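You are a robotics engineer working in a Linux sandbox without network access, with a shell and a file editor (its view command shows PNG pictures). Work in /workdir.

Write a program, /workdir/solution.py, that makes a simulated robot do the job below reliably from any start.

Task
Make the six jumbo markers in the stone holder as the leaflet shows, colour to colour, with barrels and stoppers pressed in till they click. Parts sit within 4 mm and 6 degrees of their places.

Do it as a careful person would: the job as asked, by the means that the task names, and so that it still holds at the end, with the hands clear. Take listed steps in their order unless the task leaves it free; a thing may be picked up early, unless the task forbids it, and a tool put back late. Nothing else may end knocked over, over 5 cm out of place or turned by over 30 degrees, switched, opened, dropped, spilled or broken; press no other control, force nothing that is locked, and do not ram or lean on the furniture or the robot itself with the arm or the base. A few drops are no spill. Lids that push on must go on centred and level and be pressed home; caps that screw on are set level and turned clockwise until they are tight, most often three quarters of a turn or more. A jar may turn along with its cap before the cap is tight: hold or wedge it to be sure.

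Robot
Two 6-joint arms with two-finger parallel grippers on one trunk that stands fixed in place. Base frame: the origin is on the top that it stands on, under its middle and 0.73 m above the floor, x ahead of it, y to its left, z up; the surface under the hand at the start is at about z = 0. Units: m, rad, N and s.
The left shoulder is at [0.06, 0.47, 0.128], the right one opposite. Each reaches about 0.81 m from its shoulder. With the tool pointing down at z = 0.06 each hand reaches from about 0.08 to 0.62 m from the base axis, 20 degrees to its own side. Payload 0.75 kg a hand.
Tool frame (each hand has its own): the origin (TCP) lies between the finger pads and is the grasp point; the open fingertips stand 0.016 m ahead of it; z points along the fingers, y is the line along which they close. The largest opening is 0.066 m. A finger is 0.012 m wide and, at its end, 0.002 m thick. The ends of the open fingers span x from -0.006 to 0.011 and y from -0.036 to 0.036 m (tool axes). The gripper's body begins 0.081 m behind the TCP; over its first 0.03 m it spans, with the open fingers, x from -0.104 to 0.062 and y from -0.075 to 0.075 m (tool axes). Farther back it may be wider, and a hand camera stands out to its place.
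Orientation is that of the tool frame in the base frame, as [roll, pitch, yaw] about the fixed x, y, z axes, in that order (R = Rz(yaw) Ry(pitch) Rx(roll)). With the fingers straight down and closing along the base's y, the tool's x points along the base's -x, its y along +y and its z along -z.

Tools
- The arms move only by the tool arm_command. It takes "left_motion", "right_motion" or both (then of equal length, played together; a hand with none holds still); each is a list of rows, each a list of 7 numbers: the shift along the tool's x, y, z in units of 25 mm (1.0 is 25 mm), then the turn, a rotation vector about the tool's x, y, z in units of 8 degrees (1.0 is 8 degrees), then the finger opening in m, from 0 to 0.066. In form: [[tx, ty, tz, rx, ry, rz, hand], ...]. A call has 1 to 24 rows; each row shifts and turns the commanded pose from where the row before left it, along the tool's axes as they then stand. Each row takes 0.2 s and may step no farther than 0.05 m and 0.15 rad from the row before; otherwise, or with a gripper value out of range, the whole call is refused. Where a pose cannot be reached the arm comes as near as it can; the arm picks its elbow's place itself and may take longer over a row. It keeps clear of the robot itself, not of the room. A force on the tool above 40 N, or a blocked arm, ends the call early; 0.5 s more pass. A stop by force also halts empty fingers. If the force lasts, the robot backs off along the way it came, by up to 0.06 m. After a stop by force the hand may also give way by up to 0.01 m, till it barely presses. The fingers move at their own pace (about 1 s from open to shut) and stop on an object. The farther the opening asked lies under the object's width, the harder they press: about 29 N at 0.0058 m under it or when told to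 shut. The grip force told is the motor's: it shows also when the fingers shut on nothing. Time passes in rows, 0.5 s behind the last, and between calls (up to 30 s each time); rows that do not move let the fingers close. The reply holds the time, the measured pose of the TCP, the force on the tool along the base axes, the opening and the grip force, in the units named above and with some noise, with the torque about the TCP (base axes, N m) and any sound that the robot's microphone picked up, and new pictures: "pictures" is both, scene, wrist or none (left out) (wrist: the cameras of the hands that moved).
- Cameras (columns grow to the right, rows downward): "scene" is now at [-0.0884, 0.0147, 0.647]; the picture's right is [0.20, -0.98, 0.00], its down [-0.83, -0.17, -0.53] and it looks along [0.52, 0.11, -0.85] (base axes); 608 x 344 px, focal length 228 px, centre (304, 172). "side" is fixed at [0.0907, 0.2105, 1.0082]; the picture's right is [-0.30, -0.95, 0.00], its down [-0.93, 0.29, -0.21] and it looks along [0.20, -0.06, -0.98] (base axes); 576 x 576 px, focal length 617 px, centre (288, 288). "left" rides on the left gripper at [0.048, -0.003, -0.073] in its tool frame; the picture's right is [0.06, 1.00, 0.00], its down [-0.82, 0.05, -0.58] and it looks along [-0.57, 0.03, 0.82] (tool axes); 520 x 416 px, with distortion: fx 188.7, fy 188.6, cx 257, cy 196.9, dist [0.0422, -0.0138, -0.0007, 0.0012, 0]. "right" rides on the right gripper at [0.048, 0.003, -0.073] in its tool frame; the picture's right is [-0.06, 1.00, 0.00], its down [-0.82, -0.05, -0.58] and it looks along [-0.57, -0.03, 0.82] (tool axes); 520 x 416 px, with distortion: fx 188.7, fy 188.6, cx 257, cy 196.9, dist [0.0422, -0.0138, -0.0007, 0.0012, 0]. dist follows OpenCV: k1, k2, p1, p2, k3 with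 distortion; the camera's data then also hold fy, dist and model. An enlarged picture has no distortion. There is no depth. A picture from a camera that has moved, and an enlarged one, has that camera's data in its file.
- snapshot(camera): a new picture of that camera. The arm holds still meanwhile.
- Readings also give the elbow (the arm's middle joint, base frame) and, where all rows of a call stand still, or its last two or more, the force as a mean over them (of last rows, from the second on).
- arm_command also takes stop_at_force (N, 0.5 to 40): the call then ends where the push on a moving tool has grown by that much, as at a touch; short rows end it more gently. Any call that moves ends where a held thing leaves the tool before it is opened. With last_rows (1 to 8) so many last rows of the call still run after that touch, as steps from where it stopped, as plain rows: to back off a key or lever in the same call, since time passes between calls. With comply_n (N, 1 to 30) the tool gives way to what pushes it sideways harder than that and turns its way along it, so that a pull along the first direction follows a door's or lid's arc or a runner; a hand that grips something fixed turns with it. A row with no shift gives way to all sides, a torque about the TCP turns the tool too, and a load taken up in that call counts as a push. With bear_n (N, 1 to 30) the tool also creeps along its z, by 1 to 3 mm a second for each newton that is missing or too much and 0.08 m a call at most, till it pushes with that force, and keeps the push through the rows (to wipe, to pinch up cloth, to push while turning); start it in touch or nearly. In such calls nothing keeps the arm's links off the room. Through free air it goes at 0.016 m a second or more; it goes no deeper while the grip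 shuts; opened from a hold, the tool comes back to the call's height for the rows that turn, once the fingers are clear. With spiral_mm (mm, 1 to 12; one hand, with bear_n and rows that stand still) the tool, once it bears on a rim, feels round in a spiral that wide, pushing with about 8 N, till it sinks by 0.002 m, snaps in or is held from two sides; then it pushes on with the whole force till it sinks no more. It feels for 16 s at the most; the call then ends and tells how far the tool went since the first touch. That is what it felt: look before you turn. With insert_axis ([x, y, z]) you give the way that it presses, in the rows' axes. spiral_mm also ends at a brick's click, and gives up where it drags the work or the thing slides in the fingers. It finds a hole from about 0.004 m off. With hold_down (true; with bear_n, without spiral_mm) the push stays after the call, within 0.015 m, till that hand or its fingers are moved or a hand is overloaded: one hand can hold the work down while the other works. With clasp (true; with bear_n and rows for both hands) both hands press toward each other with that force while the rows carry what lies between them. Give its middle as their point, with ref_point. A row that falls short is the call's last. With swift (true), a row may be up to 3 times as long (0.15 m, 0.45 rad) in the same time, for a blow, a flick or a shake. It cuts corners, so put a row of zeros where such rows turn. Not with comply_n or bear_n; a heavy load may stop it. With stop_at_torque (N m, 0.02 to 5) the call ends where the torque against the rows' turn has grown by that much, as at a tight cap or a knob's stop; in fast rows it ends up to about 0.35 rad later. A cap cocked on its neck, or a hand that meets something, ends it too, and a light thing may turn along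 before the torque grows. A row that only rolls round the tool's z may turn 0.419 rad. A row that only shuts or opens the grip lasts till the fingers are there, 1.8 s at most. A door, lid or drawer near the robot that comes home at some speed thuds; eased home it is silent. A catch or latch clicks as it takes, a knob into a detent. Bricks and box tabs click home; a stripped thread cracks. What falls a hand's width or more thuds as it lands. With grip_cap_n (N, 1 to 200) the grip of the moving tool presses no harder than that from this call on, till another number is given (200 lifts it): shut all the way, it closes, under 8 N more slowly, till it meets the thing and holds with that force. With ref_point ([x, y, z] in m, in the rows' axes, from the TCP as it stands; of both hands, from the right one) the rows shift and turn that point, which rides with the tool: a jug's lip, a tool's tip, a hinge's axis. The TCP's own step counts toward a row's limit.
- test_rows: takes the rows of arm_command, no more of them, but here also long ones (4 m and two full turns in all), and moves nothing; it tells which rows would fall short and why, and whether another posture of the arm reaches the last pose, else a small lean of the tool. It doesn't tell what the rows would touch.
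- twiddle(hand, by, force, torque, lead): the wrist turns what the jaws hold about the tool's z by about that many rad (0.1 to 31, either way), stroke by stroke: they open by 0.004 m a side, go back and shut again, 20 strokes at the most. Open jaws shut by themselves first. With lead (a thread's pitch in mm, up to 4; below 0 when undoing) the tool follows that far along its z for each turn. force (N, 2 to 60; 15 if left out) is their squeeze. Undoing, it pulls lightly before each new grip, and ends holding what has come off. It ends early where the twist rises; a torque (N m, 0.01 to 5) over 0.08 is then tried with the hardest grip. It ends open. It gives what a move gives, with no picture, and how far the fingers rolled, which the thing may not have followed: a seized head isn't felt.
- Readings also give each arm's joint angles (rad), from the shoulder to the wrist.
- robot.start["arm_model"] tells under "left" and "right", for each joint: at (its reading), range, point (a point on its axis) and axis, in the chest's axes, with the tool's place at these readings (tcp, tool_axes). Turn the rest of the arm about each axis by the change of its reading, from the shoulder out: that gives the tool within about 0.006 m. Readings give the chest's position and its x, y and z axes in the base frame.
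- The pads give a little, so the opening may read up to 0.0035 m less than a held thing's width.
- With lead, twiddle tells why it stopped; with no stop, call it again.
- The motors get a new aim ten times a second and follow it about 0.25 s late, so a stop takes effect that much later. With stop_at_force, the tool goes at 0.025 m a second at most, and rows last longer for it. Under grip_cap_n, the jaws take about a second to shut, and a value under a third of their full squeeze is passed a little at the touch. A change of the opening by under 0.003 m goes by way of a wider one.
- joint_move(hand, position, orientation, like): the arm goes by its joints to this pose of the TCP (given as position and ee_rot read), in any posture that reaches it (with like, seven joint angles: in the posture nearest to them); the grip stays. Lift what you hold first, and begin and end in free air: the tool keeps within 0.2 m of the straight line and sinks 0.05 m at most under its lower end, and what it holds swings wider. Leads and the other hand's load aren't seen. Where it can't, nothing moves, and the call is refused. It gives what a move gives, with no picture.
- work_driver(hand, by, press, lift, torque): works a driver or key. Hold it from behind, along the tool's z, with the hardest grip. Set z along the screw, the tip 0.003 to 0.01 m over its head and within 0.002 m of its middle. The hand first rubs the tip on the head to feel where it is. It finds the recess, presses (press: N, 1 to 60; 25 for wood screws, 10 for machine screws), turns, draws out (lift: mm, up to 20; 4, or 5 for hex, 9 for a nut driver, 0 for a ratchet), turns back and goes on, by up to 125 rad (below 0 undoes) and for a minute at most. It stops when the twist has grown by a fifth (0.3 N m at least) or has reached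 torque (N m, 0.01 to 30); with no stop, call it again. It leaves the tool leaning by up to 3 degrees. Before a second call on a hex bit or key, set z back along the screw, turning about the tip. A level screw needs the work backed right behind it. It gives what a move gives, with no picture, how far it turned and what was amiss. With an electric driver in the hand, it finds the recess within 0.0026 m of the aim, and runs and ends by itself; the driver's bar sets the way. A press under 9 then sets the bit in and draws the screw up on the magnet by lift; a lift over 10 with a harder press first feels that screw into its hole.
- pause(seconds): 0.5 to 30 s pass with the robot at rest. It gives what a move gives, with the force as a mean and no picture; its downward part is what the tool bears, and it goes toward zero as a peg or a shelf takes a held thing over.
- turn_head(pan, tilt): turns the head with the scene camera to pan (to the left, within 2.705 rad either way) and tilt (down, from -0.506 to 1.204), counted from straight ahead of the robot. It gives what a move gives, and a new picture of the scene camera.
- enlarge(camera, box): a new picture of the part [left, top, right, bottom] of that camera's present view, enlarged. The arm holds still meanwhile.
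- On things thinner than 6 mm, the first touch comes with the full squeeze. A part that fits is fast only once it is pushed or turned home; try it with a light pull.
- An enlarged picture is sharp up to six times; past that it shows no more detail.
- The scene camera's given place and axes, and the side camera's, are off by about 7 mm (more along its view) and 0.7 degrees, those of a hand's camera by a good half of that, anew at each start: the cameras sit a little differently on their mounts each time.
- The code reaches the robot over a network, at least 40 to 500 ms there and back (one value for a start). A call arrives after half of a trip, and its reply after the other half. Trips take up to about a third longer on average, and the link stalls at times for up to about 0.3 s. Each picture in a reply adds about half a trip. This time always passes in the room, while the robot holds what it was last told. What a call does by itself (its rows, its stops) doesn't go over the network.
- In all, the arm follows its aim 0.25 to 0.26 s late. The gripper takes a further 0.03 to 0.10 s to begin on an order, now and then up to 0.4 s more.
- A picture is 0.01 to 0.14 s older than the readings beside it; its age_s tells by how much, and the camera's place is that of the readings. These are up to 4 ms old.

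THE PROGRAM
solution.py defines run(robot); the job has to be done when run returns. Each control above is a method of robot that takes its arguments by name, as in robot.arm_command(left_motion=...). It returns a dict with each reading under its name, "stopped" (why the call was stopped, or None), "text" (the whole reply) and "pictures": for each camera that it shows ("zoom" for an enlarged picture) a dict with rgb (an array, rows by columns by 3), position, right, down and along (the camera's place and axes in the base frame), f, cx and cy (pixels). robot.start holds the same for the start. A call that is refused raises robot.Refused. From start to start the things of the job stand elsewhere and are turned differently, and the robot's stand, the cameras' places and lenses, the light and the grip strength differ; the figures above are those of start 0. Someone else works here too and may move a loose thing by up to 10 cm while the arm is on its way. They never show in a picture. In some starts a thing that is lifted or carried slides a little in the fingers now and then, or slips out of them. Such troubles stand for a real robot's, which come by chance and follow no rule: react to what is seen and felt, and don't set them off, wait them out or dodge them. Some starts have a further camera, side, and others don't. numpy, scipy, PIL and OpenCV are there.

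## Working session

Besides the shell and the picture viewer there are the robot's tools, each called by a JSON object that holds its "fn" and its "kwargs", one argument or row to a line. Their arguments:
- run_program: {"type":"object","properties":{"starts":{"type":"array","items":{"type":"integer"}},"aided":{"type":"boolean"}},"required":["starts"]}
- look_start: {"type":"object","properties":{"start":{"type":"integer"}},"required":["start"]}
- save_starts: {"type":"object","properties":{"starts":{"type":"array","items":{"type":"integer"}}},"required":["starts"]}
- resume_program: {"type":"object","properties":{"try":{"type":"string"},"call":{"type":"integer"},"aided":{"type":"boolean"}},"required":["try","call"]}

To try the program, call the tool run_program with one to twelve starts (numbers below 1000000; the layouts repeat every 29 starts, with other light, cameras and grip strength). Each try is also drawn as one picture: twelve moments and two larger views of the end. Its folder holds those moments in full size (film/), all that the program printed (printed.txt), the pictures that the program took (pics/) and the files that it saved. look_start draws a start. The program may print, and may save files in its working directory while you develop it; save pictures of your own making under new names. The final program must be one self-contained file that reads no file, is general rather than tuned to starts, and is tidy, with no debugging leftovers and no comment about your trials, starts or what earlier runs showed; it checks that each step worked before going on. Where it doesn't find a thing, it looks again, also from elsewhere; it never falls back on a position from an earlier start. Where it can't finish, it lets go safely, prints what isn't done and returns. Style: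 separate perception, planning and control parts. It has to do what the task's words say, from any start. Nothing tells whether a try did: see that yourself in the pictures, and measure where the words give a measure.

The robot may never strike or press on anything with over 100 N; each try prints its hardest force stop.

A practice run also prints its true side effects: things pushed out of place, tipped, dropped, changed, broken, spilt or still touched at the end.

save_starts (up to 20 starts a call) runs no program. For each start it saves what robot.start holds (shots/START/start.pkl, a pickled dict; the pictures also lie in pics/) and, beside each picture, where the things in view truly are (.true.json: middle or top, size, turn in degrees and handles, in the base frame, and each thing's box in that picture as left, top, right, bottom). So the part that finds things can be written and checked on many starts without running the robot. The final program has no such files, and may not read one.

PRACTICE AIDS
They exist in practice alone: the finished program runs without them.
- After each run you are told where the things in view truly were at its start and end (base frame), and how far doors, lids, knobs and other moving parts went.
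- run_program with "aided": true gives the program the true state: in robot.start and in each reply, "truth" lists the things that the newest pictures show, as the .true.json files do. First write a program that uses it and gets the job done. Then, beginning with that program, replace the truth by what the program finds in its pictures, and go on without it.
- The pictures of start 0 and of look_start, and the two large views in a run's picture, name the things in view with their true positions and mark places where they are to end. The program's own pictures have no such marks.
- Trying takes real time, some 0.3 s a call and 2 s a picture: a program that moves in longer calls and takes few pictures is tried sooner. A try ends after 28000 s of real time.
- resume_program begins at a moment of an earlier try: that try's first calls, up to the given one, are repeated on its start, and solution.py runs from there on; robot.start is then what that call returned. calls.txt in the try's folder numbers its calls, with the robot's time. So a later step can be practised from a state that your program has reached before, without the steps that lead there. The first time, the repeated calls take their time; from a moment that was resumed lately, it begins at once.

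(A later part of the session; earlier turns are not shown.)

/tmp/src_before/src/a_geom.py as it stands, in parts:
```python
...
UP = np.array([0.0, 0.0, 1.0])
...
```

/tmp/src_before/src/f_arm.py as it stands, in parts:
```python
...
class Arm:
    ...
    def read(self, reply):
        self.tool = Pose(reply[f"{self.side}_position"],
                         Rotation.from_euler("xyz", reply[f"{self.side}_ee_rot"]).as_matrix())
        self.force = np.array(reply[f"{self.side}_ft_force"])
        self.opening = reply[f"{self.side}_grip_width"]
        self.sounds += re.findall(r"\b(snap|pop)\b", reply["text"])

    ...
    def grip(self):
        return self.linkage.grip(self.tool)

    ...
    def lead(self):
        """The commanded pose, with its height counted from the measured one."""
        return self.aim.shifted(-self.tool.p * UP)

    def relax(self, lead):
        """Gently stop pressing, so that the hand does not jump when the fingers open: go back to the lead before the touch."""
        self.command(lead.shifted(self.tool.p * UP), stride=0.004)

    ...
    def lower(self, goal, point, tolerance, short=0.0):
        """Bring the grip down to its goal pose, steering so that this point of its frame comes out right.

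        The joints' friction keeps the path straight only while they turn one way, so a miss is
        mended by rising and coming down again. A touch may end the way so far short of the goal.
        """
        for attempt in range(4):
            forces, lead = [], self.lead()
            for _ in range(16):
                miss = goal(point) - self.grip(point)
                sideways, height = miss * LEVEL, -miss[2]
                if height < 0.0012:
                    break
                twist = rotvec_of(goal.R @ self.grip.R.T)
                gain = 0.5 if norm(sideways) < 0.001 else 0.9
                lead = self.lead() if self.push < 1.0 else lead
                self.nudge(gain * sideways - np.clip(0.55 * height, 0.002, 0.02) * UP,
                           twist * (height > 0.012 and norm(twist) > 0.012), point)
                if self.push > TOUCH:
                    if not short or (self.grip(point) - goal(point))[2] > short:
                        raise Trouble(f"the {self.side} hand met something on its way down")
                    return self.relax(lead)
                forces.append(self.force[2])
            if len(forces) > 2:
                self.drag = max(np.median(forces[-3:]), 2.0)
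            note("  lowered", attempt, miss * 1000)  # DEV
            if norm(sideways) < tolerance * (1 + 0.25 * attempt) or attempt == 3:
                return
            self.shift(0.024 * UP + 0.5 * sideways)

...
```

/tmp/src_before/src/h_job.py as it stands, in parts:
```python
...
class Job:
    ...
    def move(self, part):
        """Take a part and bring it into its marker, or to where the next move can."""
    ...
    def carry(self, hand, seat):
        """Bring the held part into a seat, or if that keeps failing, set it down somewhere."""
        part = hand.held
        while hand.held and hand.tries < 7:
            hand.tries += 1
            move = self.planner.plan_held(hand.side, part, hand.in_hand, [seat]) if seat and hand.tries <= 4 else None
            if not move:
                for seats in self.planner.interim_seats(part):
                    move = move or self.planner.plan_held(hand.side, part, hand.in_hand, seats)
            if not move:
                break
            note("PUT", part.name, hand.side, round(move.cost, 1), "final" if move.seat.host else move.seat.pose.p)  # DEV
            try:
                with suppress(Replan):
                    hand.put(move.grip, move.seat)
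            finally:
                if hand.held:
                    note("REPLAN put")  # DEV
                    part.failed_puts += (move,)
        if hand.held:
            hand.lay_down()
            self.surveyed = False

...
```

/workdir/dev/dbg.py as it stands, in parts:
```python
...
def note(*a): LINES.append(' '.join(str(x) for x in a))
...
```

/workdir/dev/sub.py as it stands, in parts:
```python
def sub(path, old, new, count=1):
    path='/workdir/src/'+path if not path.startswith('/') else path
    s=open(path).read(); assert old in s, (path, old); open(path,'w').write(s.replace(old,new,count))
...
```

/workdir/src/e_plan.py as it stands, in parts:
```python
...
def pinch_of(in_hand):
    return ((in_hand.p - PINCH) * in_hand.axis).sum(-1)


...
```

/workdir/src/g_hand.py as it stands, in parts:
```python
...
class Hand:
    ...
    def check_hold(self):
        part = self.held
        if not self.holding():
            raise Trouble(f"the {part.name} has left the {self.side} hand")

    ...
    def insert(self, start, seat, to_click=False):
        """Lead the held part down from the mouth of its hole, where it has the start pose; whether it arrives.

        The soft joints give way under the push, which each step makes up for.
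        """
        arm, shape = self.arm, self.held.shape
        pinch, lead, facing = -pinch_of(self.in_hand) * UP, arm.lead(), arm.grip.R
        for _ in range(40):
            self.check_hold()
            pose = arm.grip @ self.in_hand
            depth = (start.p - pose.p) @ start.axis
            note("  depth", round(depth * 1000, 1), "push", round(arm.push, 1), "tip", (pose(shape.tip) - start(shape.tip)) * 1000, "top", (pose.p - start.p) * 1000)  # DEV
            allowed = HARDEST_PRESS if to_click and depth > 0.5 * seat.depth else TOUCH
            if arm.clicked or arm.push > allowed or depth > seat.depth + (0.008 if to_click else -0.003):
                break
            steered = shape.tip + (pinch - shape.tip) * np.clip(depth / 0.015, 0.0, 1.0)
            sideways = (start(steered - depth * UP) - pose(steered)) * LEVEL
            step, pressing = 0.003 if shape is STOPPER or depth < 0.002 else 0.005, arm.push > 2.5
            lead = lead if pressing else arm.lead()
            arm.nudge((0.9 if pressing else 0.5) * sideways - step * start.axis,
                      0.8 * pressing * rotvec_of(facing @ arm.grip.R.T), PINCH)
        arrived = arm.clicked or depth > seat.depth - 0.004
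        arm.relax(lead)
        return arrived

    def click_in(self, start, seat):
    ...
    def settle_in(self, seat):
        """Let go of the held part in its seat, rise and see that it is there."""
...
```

```bash
cd /workdir; cat > /tmp/ed.py <<'EOF'
exec(open('dev/sub.py').read())
sub('g_hand.py','''        arrived = arm.clicked or depth > seat.depth - 0.004
        arm.relax(lead)
        return arrived
''','''        arm.relax(lead)  # a part that sits on the rim may still slip in here
        return arm.clicked or (start.p - arm.grip(self.in_hand.p)) @ start.axis > seat.depth - 0.004
''')
sub('f_arm.py','''self.drag = max(np.median(forces[-3:]), 2.0)''','''self.drag = np.clip(np.median(forces[-3:]), 2.0, self.drag + 1.5)''')
sub('h_job.py','''                if hand.held:
                    note("REPLAN put")  # DEV
''','''                if hand.held and hand.arm.clicked:  # it is fast in its place, and must not be pulled at
                    hand.settle_in(move.seat)
                elif hand.held:
                    note("REPLAN put")  # DEV
''')
EOF
python3 /tmp/ed.py; grep -n "drag" src/*.py; cat dev/sub.py; cat dev/build.sh
```

```text
src/f_arm.py:27:        self.drag = 3.0       # the upward force that friction shows on the way down
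src/f_arm.py:47:        return self.force[2] - self.drag
src/f_arm.py:115:                self.drag = np.clip(np.median(forces[-3:]), 2.0, self.drag + 1.5)
def sub(path, old, new, count=1):
    path='/workdir/src/'+path if not path.startswith('/') else path
    s=open(path).read(); assert old in s, (path, old); open(path,'w').write(s.replace(old,new,count))
def between(path, a, b, new):
    path='/workdir/src/'+path if not path.startswith('/') else path
    s=open(path).read(); i=s.index(a); j=s.index(b,i) if b else len(s); open(path,'w').write(s[:i]+new+s[j:])
#!/bin/bash
# usage: build.sh        -> final program (DEV lines stripped);  build.sh dev [extra files] -> with tracing
cd /workdir
if [ "$1" = dev ]; then shift; cat src/*.py dev/dbg.py "$@" > solution.py; else cat src/*.py | grep -v '# DEV$' > solution.py; fi
python3 -m py_compile solution.py && wc -l solution.py
```

```bash
cd /workdir; cat src/a_geom.py src/b_model.py
```

```text
"""Make six jumbo markers in the stone holder: all barrels, then the ink cores, then the stoppers.

Perception finds the things with the head's camera and measures them closely with the hands' cameras.
Planning chooses the arm, the grasp and the way. Control moves the arms and checks each step.
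"""
import re
from contextlib import suppress
from dataclasses import dataclass

import cv2
import numpy as np
from scipy.optimize import linear_sum_assignment
from scipy.spatial.transform import Rotation

# ======================================================================================
# Geometry
# ======================================================================================

UP = np.array([0.0, 0.0, 1.0])
LEVEL = np.array([1.0, 1.0, 0.0])
norm = np.linalg.norm


def unit(v):
    return v / np.maximum(norm(v, axis=-1, keepdims=True), 1e-12)


def turn(rotvec):
    """The rotation matrix of a rotation vector, or of each of many."""
    return Rotation.from_rotvec(rotvec).as_matrix()


def rotvec_of(matrix):
    return Rotation.from_matrix(matrix).as_rotvec()


def angle_between(a, b):
    return np.arctan2(norm(np.cross(a, b)), a @ b)


def turn_onto(a, b):
    """The smallest rotation that takes direction a to direction b."""
    return turn(unit(np.cross(a, b)) * angle_between(a, b))


def attitude(axis):
    """A rotation with this z axis and a level y axis."""
    heading, tilt = np.arctan2(axis[1], axis[0]), np.arctan2(norm(axis[:2]), axis[2])
    return Rotation.from_euler("ZY", [heading, tilt]).as_matrix()


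def at_height(eye, point, height):
    """The point on the same line of sight at another height."""
    return eye + (point - eye) * (height - eye[2]) / (point[2] - eye[2])


def lattice(*spans_and_steps):
    """Grid points about the origin, with a (span, step) for each dimension."""
    axes = [np.arange(-round(span / step), round(span / step) + 1) * step for span, step in spans_and_steps]
    return np.stack(np.meshgrid(*axes, indexing="ij"), -1).reshape(-1, len(axes))


class Pose:
    """A rigid transform, or a stack of them: position p and rotation R."""

    def __init__(self, p=(0.0, 0.0, 0.0), R=None):
        self.p = np.array(p, float)
        self.R = np.eye(3) if R is None else np.array(R, float)

    def __matmul__(self, other):
        return Pose(self(other.p), self.R @ other.R)

    def __call__(self, points):
        return np.einsum("...ij,...j->...i", self.R, points) + self.p

    def __getitem__(self, which):
        return Pose(self.p[which], self.R[which])

    def inverse(self):
        back = Pose(R=self.R.swapaxes(-1, -2))
        return Pose(-back(self.p), back.R)

    def shifted(self, shift):
        p = self.p + shift
        return Pose(p, np.broadcast_to(self.R, p.shape + (3,)))

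    def turned(self, R, about):
        return Pose(about + R @ (self.p - about), R @ self.R)

    @property
    def axis(self):
        return self.R[..., 2]

    @property
    def yaw(self):
        return np.arctan2(self.R[1, 0], self.R[0, 0])


def on_table(x, y, yaw=0.0):
    return Pose((x, y, 0.0), turn(UP * yaw))


# ======================================================================================
# The things of the job
# ======================================================================================

COLOURS = ("red", "orange", "yellow", "green", "blue", "purple")
DARK, PALE = 6, 7  # kinds of outline beside the six paints: darker inside, greyer inside
OWN = -1           # stands for the paint of the part itself

MIDDLE = np.array([0.25, 0.0, 0.0])        # of the table between the arms
TIP = 0.016                                # how far the fingertips stand ahead of the grip's origin
PINCH = np.array([0.0, 0.0, TIP - 0.004])  # where the pads meet a part's axis, in the grip's frame


class Trouble(Exception):
    """A step did not go as planned."""


@dataclass(frozen=True)
class Piece:
    """A convex solid of revolution: (radius, height) corners from the top down."""
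    corners: tuple
    look: int = OWN
    ends: tuple = (True, True)  # whether its top and bottom rims show as outlines


@dataclass(frozen=True)
class Shape:
    """A part's form and how it is handled. Heights are counted from its top."""
    name: str
    length: float
    radius: float
    pieces: tuple
    bore: float = 0.0
    pinches: tuple = (0.0,)  # how far under its top the fingers may take it, the best first
    entry: float = 0.0       # how deep its tip is led into the part below
    clicks: bool = False

    @property
    def tip(self):
        return -self.length * UP


CAP = Shape("cap", 0.012, 0.0119, (Piece(((0.0119, 0.0), (0.0119, -0.012))),), bore=0.0069)
BARREL = Shape("barrel", 0.130, 0.0095, (
    Piece(((0.0095, 0.0), (0.0095, -0.100))),
    Piece(((0.0065, -0.100), (0.0065, -0.114), (0.004, -0.1215)), PALE, (False, False))),
    bore=0.0069, pinches=(0.016, 0.055, 0.08), entry=0.030, clicks=True)
CORE = Shape("ink core", 0.085, 0.006, (
    Piece(((0.0047, 0.0), (0.0061, -0.0016), (0.0061, -0.022))),
    Piece(((0.0063, -0.022), (0.0063, -0.063)), PALE, (False, True)),
    Piece(((0.0061, -0.063), (0.0061, -0.0834), (0.0047, -0.085)))),
    pinches=(0.016, 0.034), entry=0.036)
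STOPPER = Shape("stopper", 0.021, 0.0095, (
    Piece(((0.008, 0.0), (0.0095, -0.0015), (0.0095, -0.012))),
    Piece(((0.0064, -0.012), (0.0064, -0.0196), (0.0053, -0.021)), OWN, (False, True))),
    pinches=(0.004, 0.009), entry=0.009, clicks=True)

GOES_INTO = {BARREL: CAP, CORE: BARREL, STOPPER: BARREL}
FITTED_TOP = {CAP: 0.041, BARREL: 0.141, CORE: 0.130, STOPPER: 0.153}
RACKED_TOP = {BARREL: 0.136, CORE: 0.089}
FOOT = 0.015  # a part leans about a point so deep in its hole


@dataclass(eq=False)
class Block:
    """The holder or a rack: a box on the table with a grid of holes in its top."""
    name: str
    size: tuple
    holes: np.ndarray
    hole_radius: float
    rim: float   # the height at which its parts come out of their holes
    play: float  # how far they tend to lean
    pose: Pose = None

    def hole(self, index, height=None):
        return self.pose(np.r_[self.holes[index], self.size[2] if height is None else height])

    def covers(self, points, margin=0.0):
        return (abs(self.pose.inverse()(points)[..., :2]) < np.array(self.size[:2]) / 2 + margin).all(-1)

    def leaning(self, points):
        """How points on its parts move when each of them leans, about x and then about y."""
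        levers = points[:, None] - self.pose(np.c_[self.holes, np.full(len(self.holes), self.rim - FOOT)])
        levers *= ((norm(levers * LEVEL, axis=2) < 0.016) & (levers[..., 2] > FOOT + 0.0005))[..., None]
        return self.play * np.hstack([np.cross(axis, levers) for axis in np.eye(3)[:2]]).swapaxes(1, 2)


@dataclass(eq=False)
class Part:
    """A cap, barrel, core or stopper. Its pose is that of its top, with z up along it."""
    shape: Shape
    colour: int
    block: Block = None   # the block that it stands in; without one, local is in the world's frame
    hole: int = None
    local: Pose = None    # None while it is held, is inside its barrel or has not been found
    fitted: bool = False
    clicked: bool = False
    fallen: bool = False  # if so, it may have come to rest any way up
    last_seen: tuple = tuple(MIDDLE)
    not_at: tuple = ()    # spots where it was thought to be and could not be had
    failed_takes: tuple = ()
    failed_puts: tuple = ()
    vain_searches: int = 0

    @property
    def name(self):
        return f"{COLOURS[self.colour]} {self.shape.name}"

    @property
    def pose(self):
        return self.block.pose @ self.local if self.block else self.local

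    @property
    def upright(self):
        return abs(self.pose.axis[2]) > 0.9

    def put(self, pose, block=None, hole=None):
        self.block, self.hole = block, hole
        self.local = block.pose.inverse() @ pose if block else pose

    def lose(self, spot):
        self.put(None)
        self.fitted, self.last_seen = False, spot

    def fall(self, spot):
        self.lose(spot)
        self.fallen = True

    def doubt_place(self):
        middle = self.pose(self.shape.tip / 2)
        self.not_at += (middle,)
        self.lose(middle)

    def stand_in(self, block, hole, top):
        self.block, self.hole, self.local = block, hole, Pose(np.r_[block.holes[hole], top])


@dataclass
class Seat:
    """A place to set a part: its pose when the fingers let go, and how deep it is then in a hole."""
    pose: Pose
    depth: float = 0.0
    block: Block = None
    hole: int = None
    host: Part = None     # the cap or barrel that it goes into


def grid(columns, rows, pitch):
    return np.array([((i - (columns - 1) / 2) * pitch, (j - (rows - 1) / 2) * pitch)
                     for j in range(rows) for i in range(columns)])


def middle_height(shape, axis):
    return shape.length / 2 if abs(axis[2]) > 0.5 else shape.radius


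def resting(shape, spot, axis):
    """The pose of a part that stands or lies with its middle over this spot of a level surface."""
    return Pose(spot + middle_height(shape, axis) * UP + shape.length / 2 * axis, attitude(axis))


def level_directions(count):
    angles = np.arange(count) * 2 * np.pi / count
    return np.c_[np.cos(angles), np.sin(angles), np.zeros(count)]


class World:
    """What is known of where everything is, in the frame in which the head's camera sees it."""

    def __init__(self):
        self.holder = Block("holder", (0.27, 0.08, 0.029), grid(6, 1, 0.042), 0.0, FITTED_TOP[CAP], 0.015)
        self.racks = {CORE: Block("core rack", (0.150, 0.196, 0.026), grid(3, 4, 0.048), 0.0074, 0.026, 0.015),
                      BARREL: Block("barrel rack", (0.150, 0.100, 0.036), grid(3, 2, 0.048), 0.0074, 0.036, 0.006)}
        self.parts = {(shape, colour): Part(shape, colour, fitted=shape is CAP)
                      for shape in (CAP, BARREL, CORE, STOPPER) for colour in range(6)}
        for colour in range(6):
            self.parts[CAP, colour].stand_in(self.holder, colour, FITTED_TOP[CAP])
        self.leaflet = None                 # the two ends of its foot
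        self.bare_spots = np.zeros((0, 3))  # where the table shows with nothing on it

    def blocks(self):
        return [block for block in (self.holder, *self.racks.values()) if block.pose]

    def located(self):
        return [part for part in self.parts.values() if part.local and (not part.block or part.block.pose)]

    def block_beside(self, spot, within=0.06):
        return min((block for block in self.blocks() if block.covers(spot, within)),
                   key=lambda block: norm(spot - block.pose.p), default=None)

    def within_block(self, point):
        return any(block.covers(point) and point[2] < block.size[2] for block in self.blocks())

    def with_parts(self, block):
        return [block] + [part for part in self.located() if part.block is block]

    def free_holes(self, block):
        taken = {part.hole for part in self.located() if part.block is block}
        return [i for i in range(len(block.holes)) if i not in taken]

    def resting_height(self, shape, pose):
        """The height nearest to its own at which a loose part's middle can rest: over the table or over a block."""
        middle = pose(shape.tip / 2)
        levels = [0.0] + [level for block in self.blocks() if block.covers(middle) for level in (block.size[2], block.rim)]
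        return min((level + middle_height(shape, pose.axis) for level in levels), key=lambda height: abs(height - middle[2]))

    def behind_leaflet(self, points):
        if self.leaflet is None:
            return np.zeros(points.shape[:-1], bool)
        left, right = self.leaflet
        along = (points - right) @ (left - right) / norm(left - right) ** 2
        return (abs(along - 0.5) < 0.53) & ((points - right) @ unit(np.cross(left - right, UP)) > 0.02)

    def host(self, part):
        return self.parts[GOES_INTO[part.shape], part.colour]

    def is_due(self, part):
        """Whether a part has yet to be fitted and all before it in its marker has been."""
        before = self.parts[CORE, part.colour] if part.shape is STOPPER else self.host(part)
        return before.fitted and not part.fitted

    def final_seat(self, part):
        host, shape = self.host(part), part.shape
        return Seat(host.pose.shifted((shape.length - shape.entry) * host.pose.axis),
                    shape.entry, self.holder, part.colour, host)

    def rack_seats(self, part):
        rack = self.racks.get(part.shape)
        if not rack or not rack.pose:
            return []
        top = RACKED_TOP[part.shape] + 0.003
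        return [Seat(Pose(rack.hole(i, top)), rack.size[2] + part.shape.length - top, rack, i)
                for i in self.free_holes(rack)]
```

```bash
cd /workdir; cat > /tmp/ed.py <<'EOF'
exec(open('dev/sub.py').read())
sub('g_hand.py','''        pinch, lead, facing = -pinch_of(self.in_hand) * UP, arm.lead(), arm.grip.R
        for _ in range(40):
            self.check_hold()
            pose = arm.grip @ self.in_hand
            depth = (start.p - pose.p) @ start.axis
''','''        pinch, lead, facing = -pinch_of(self.in_hand) * UP, arm.lead(), arm.grip.R

        def sunk():
            return (start.p - arm.grip(self.in_hand.p)) @ start.axis

        for _ in range(40):
            self.check_hold()
            pose, depth = arm.grip @ self.in_hand, sunk()
''')
sub('g_hand.py','''(start.p - arm.grip(self.in_hand.p)) @ start.axis > seat.depth - 0.004''','''max(depth, sunk()) > seat.depth - 0.004''')
EOF
python3 /tmp/ed.py; sed -n '/def insert/,/def click_in/p' src/g_hand.py; dev/build.sh dev; rm -rf old/src_030; cp -r src old/src_030
```

```text
    def insert(self, start, seat, to_click=False):
        """Lead the held part down from the mouth of its hole, where it has the start pose; whether it arrives.

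        The soft joints give way under the push, which each step makes up for.
        """
        arm, shape = self.arm, self.held.shape
        pinch, lead, facing = -pinch_of(self.in_hand) * UP, arm.lead(), arm.grip.R

        def sunk():
            return (start.p - arm.grip(self.in_hand.p)) @ start.axis

        for _ in range(40):
            self.check_hold()
            pose, depth = arm.grip @ self.in_hand, sunk()
            note("  depth", round(depth * 1000, 1), "push", round(arm.push, 1), "tip", (pose(shape.tip) - start(shape.tip)) * 1000, "top", (pose.p - start.p) * 1000)  # DEV
            allowed = HARDEST_PRESS if to_click and depth > 0.5 * seat.depth else TOUCH
            if arm.clicked or arm.push > allowed or depth > seat.depth + (0.008 if to_click else -0.003):
                break
            steered = shape.tip + (pinch - shape.tip) * np.clip(depth / 0.015, 0.0, 1.0)
            sideways = (start(steered - depth * UP) - pose(steered)) * LEVEL
            step, pressing = 0.003 if shape is STOPPER or depth < 0.002 else 0.005, arm.push > 2.5
            lead = lead if pressing else arm.lead()
            arm.nudge((0.9 if pressing else 0.5) * sideways - step * start.axis,
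                      0.8 * pressing * rotvec_of(facing @ arm.grip.R.T), PINCH)
        arm.relax(lead)  # a part that sits on the rim may still slip in here
        return arm.clicked or max(depth, sunk()) > seat.depth - 0.004

    def click_in(self, start, seat):
2226 solution.py
```

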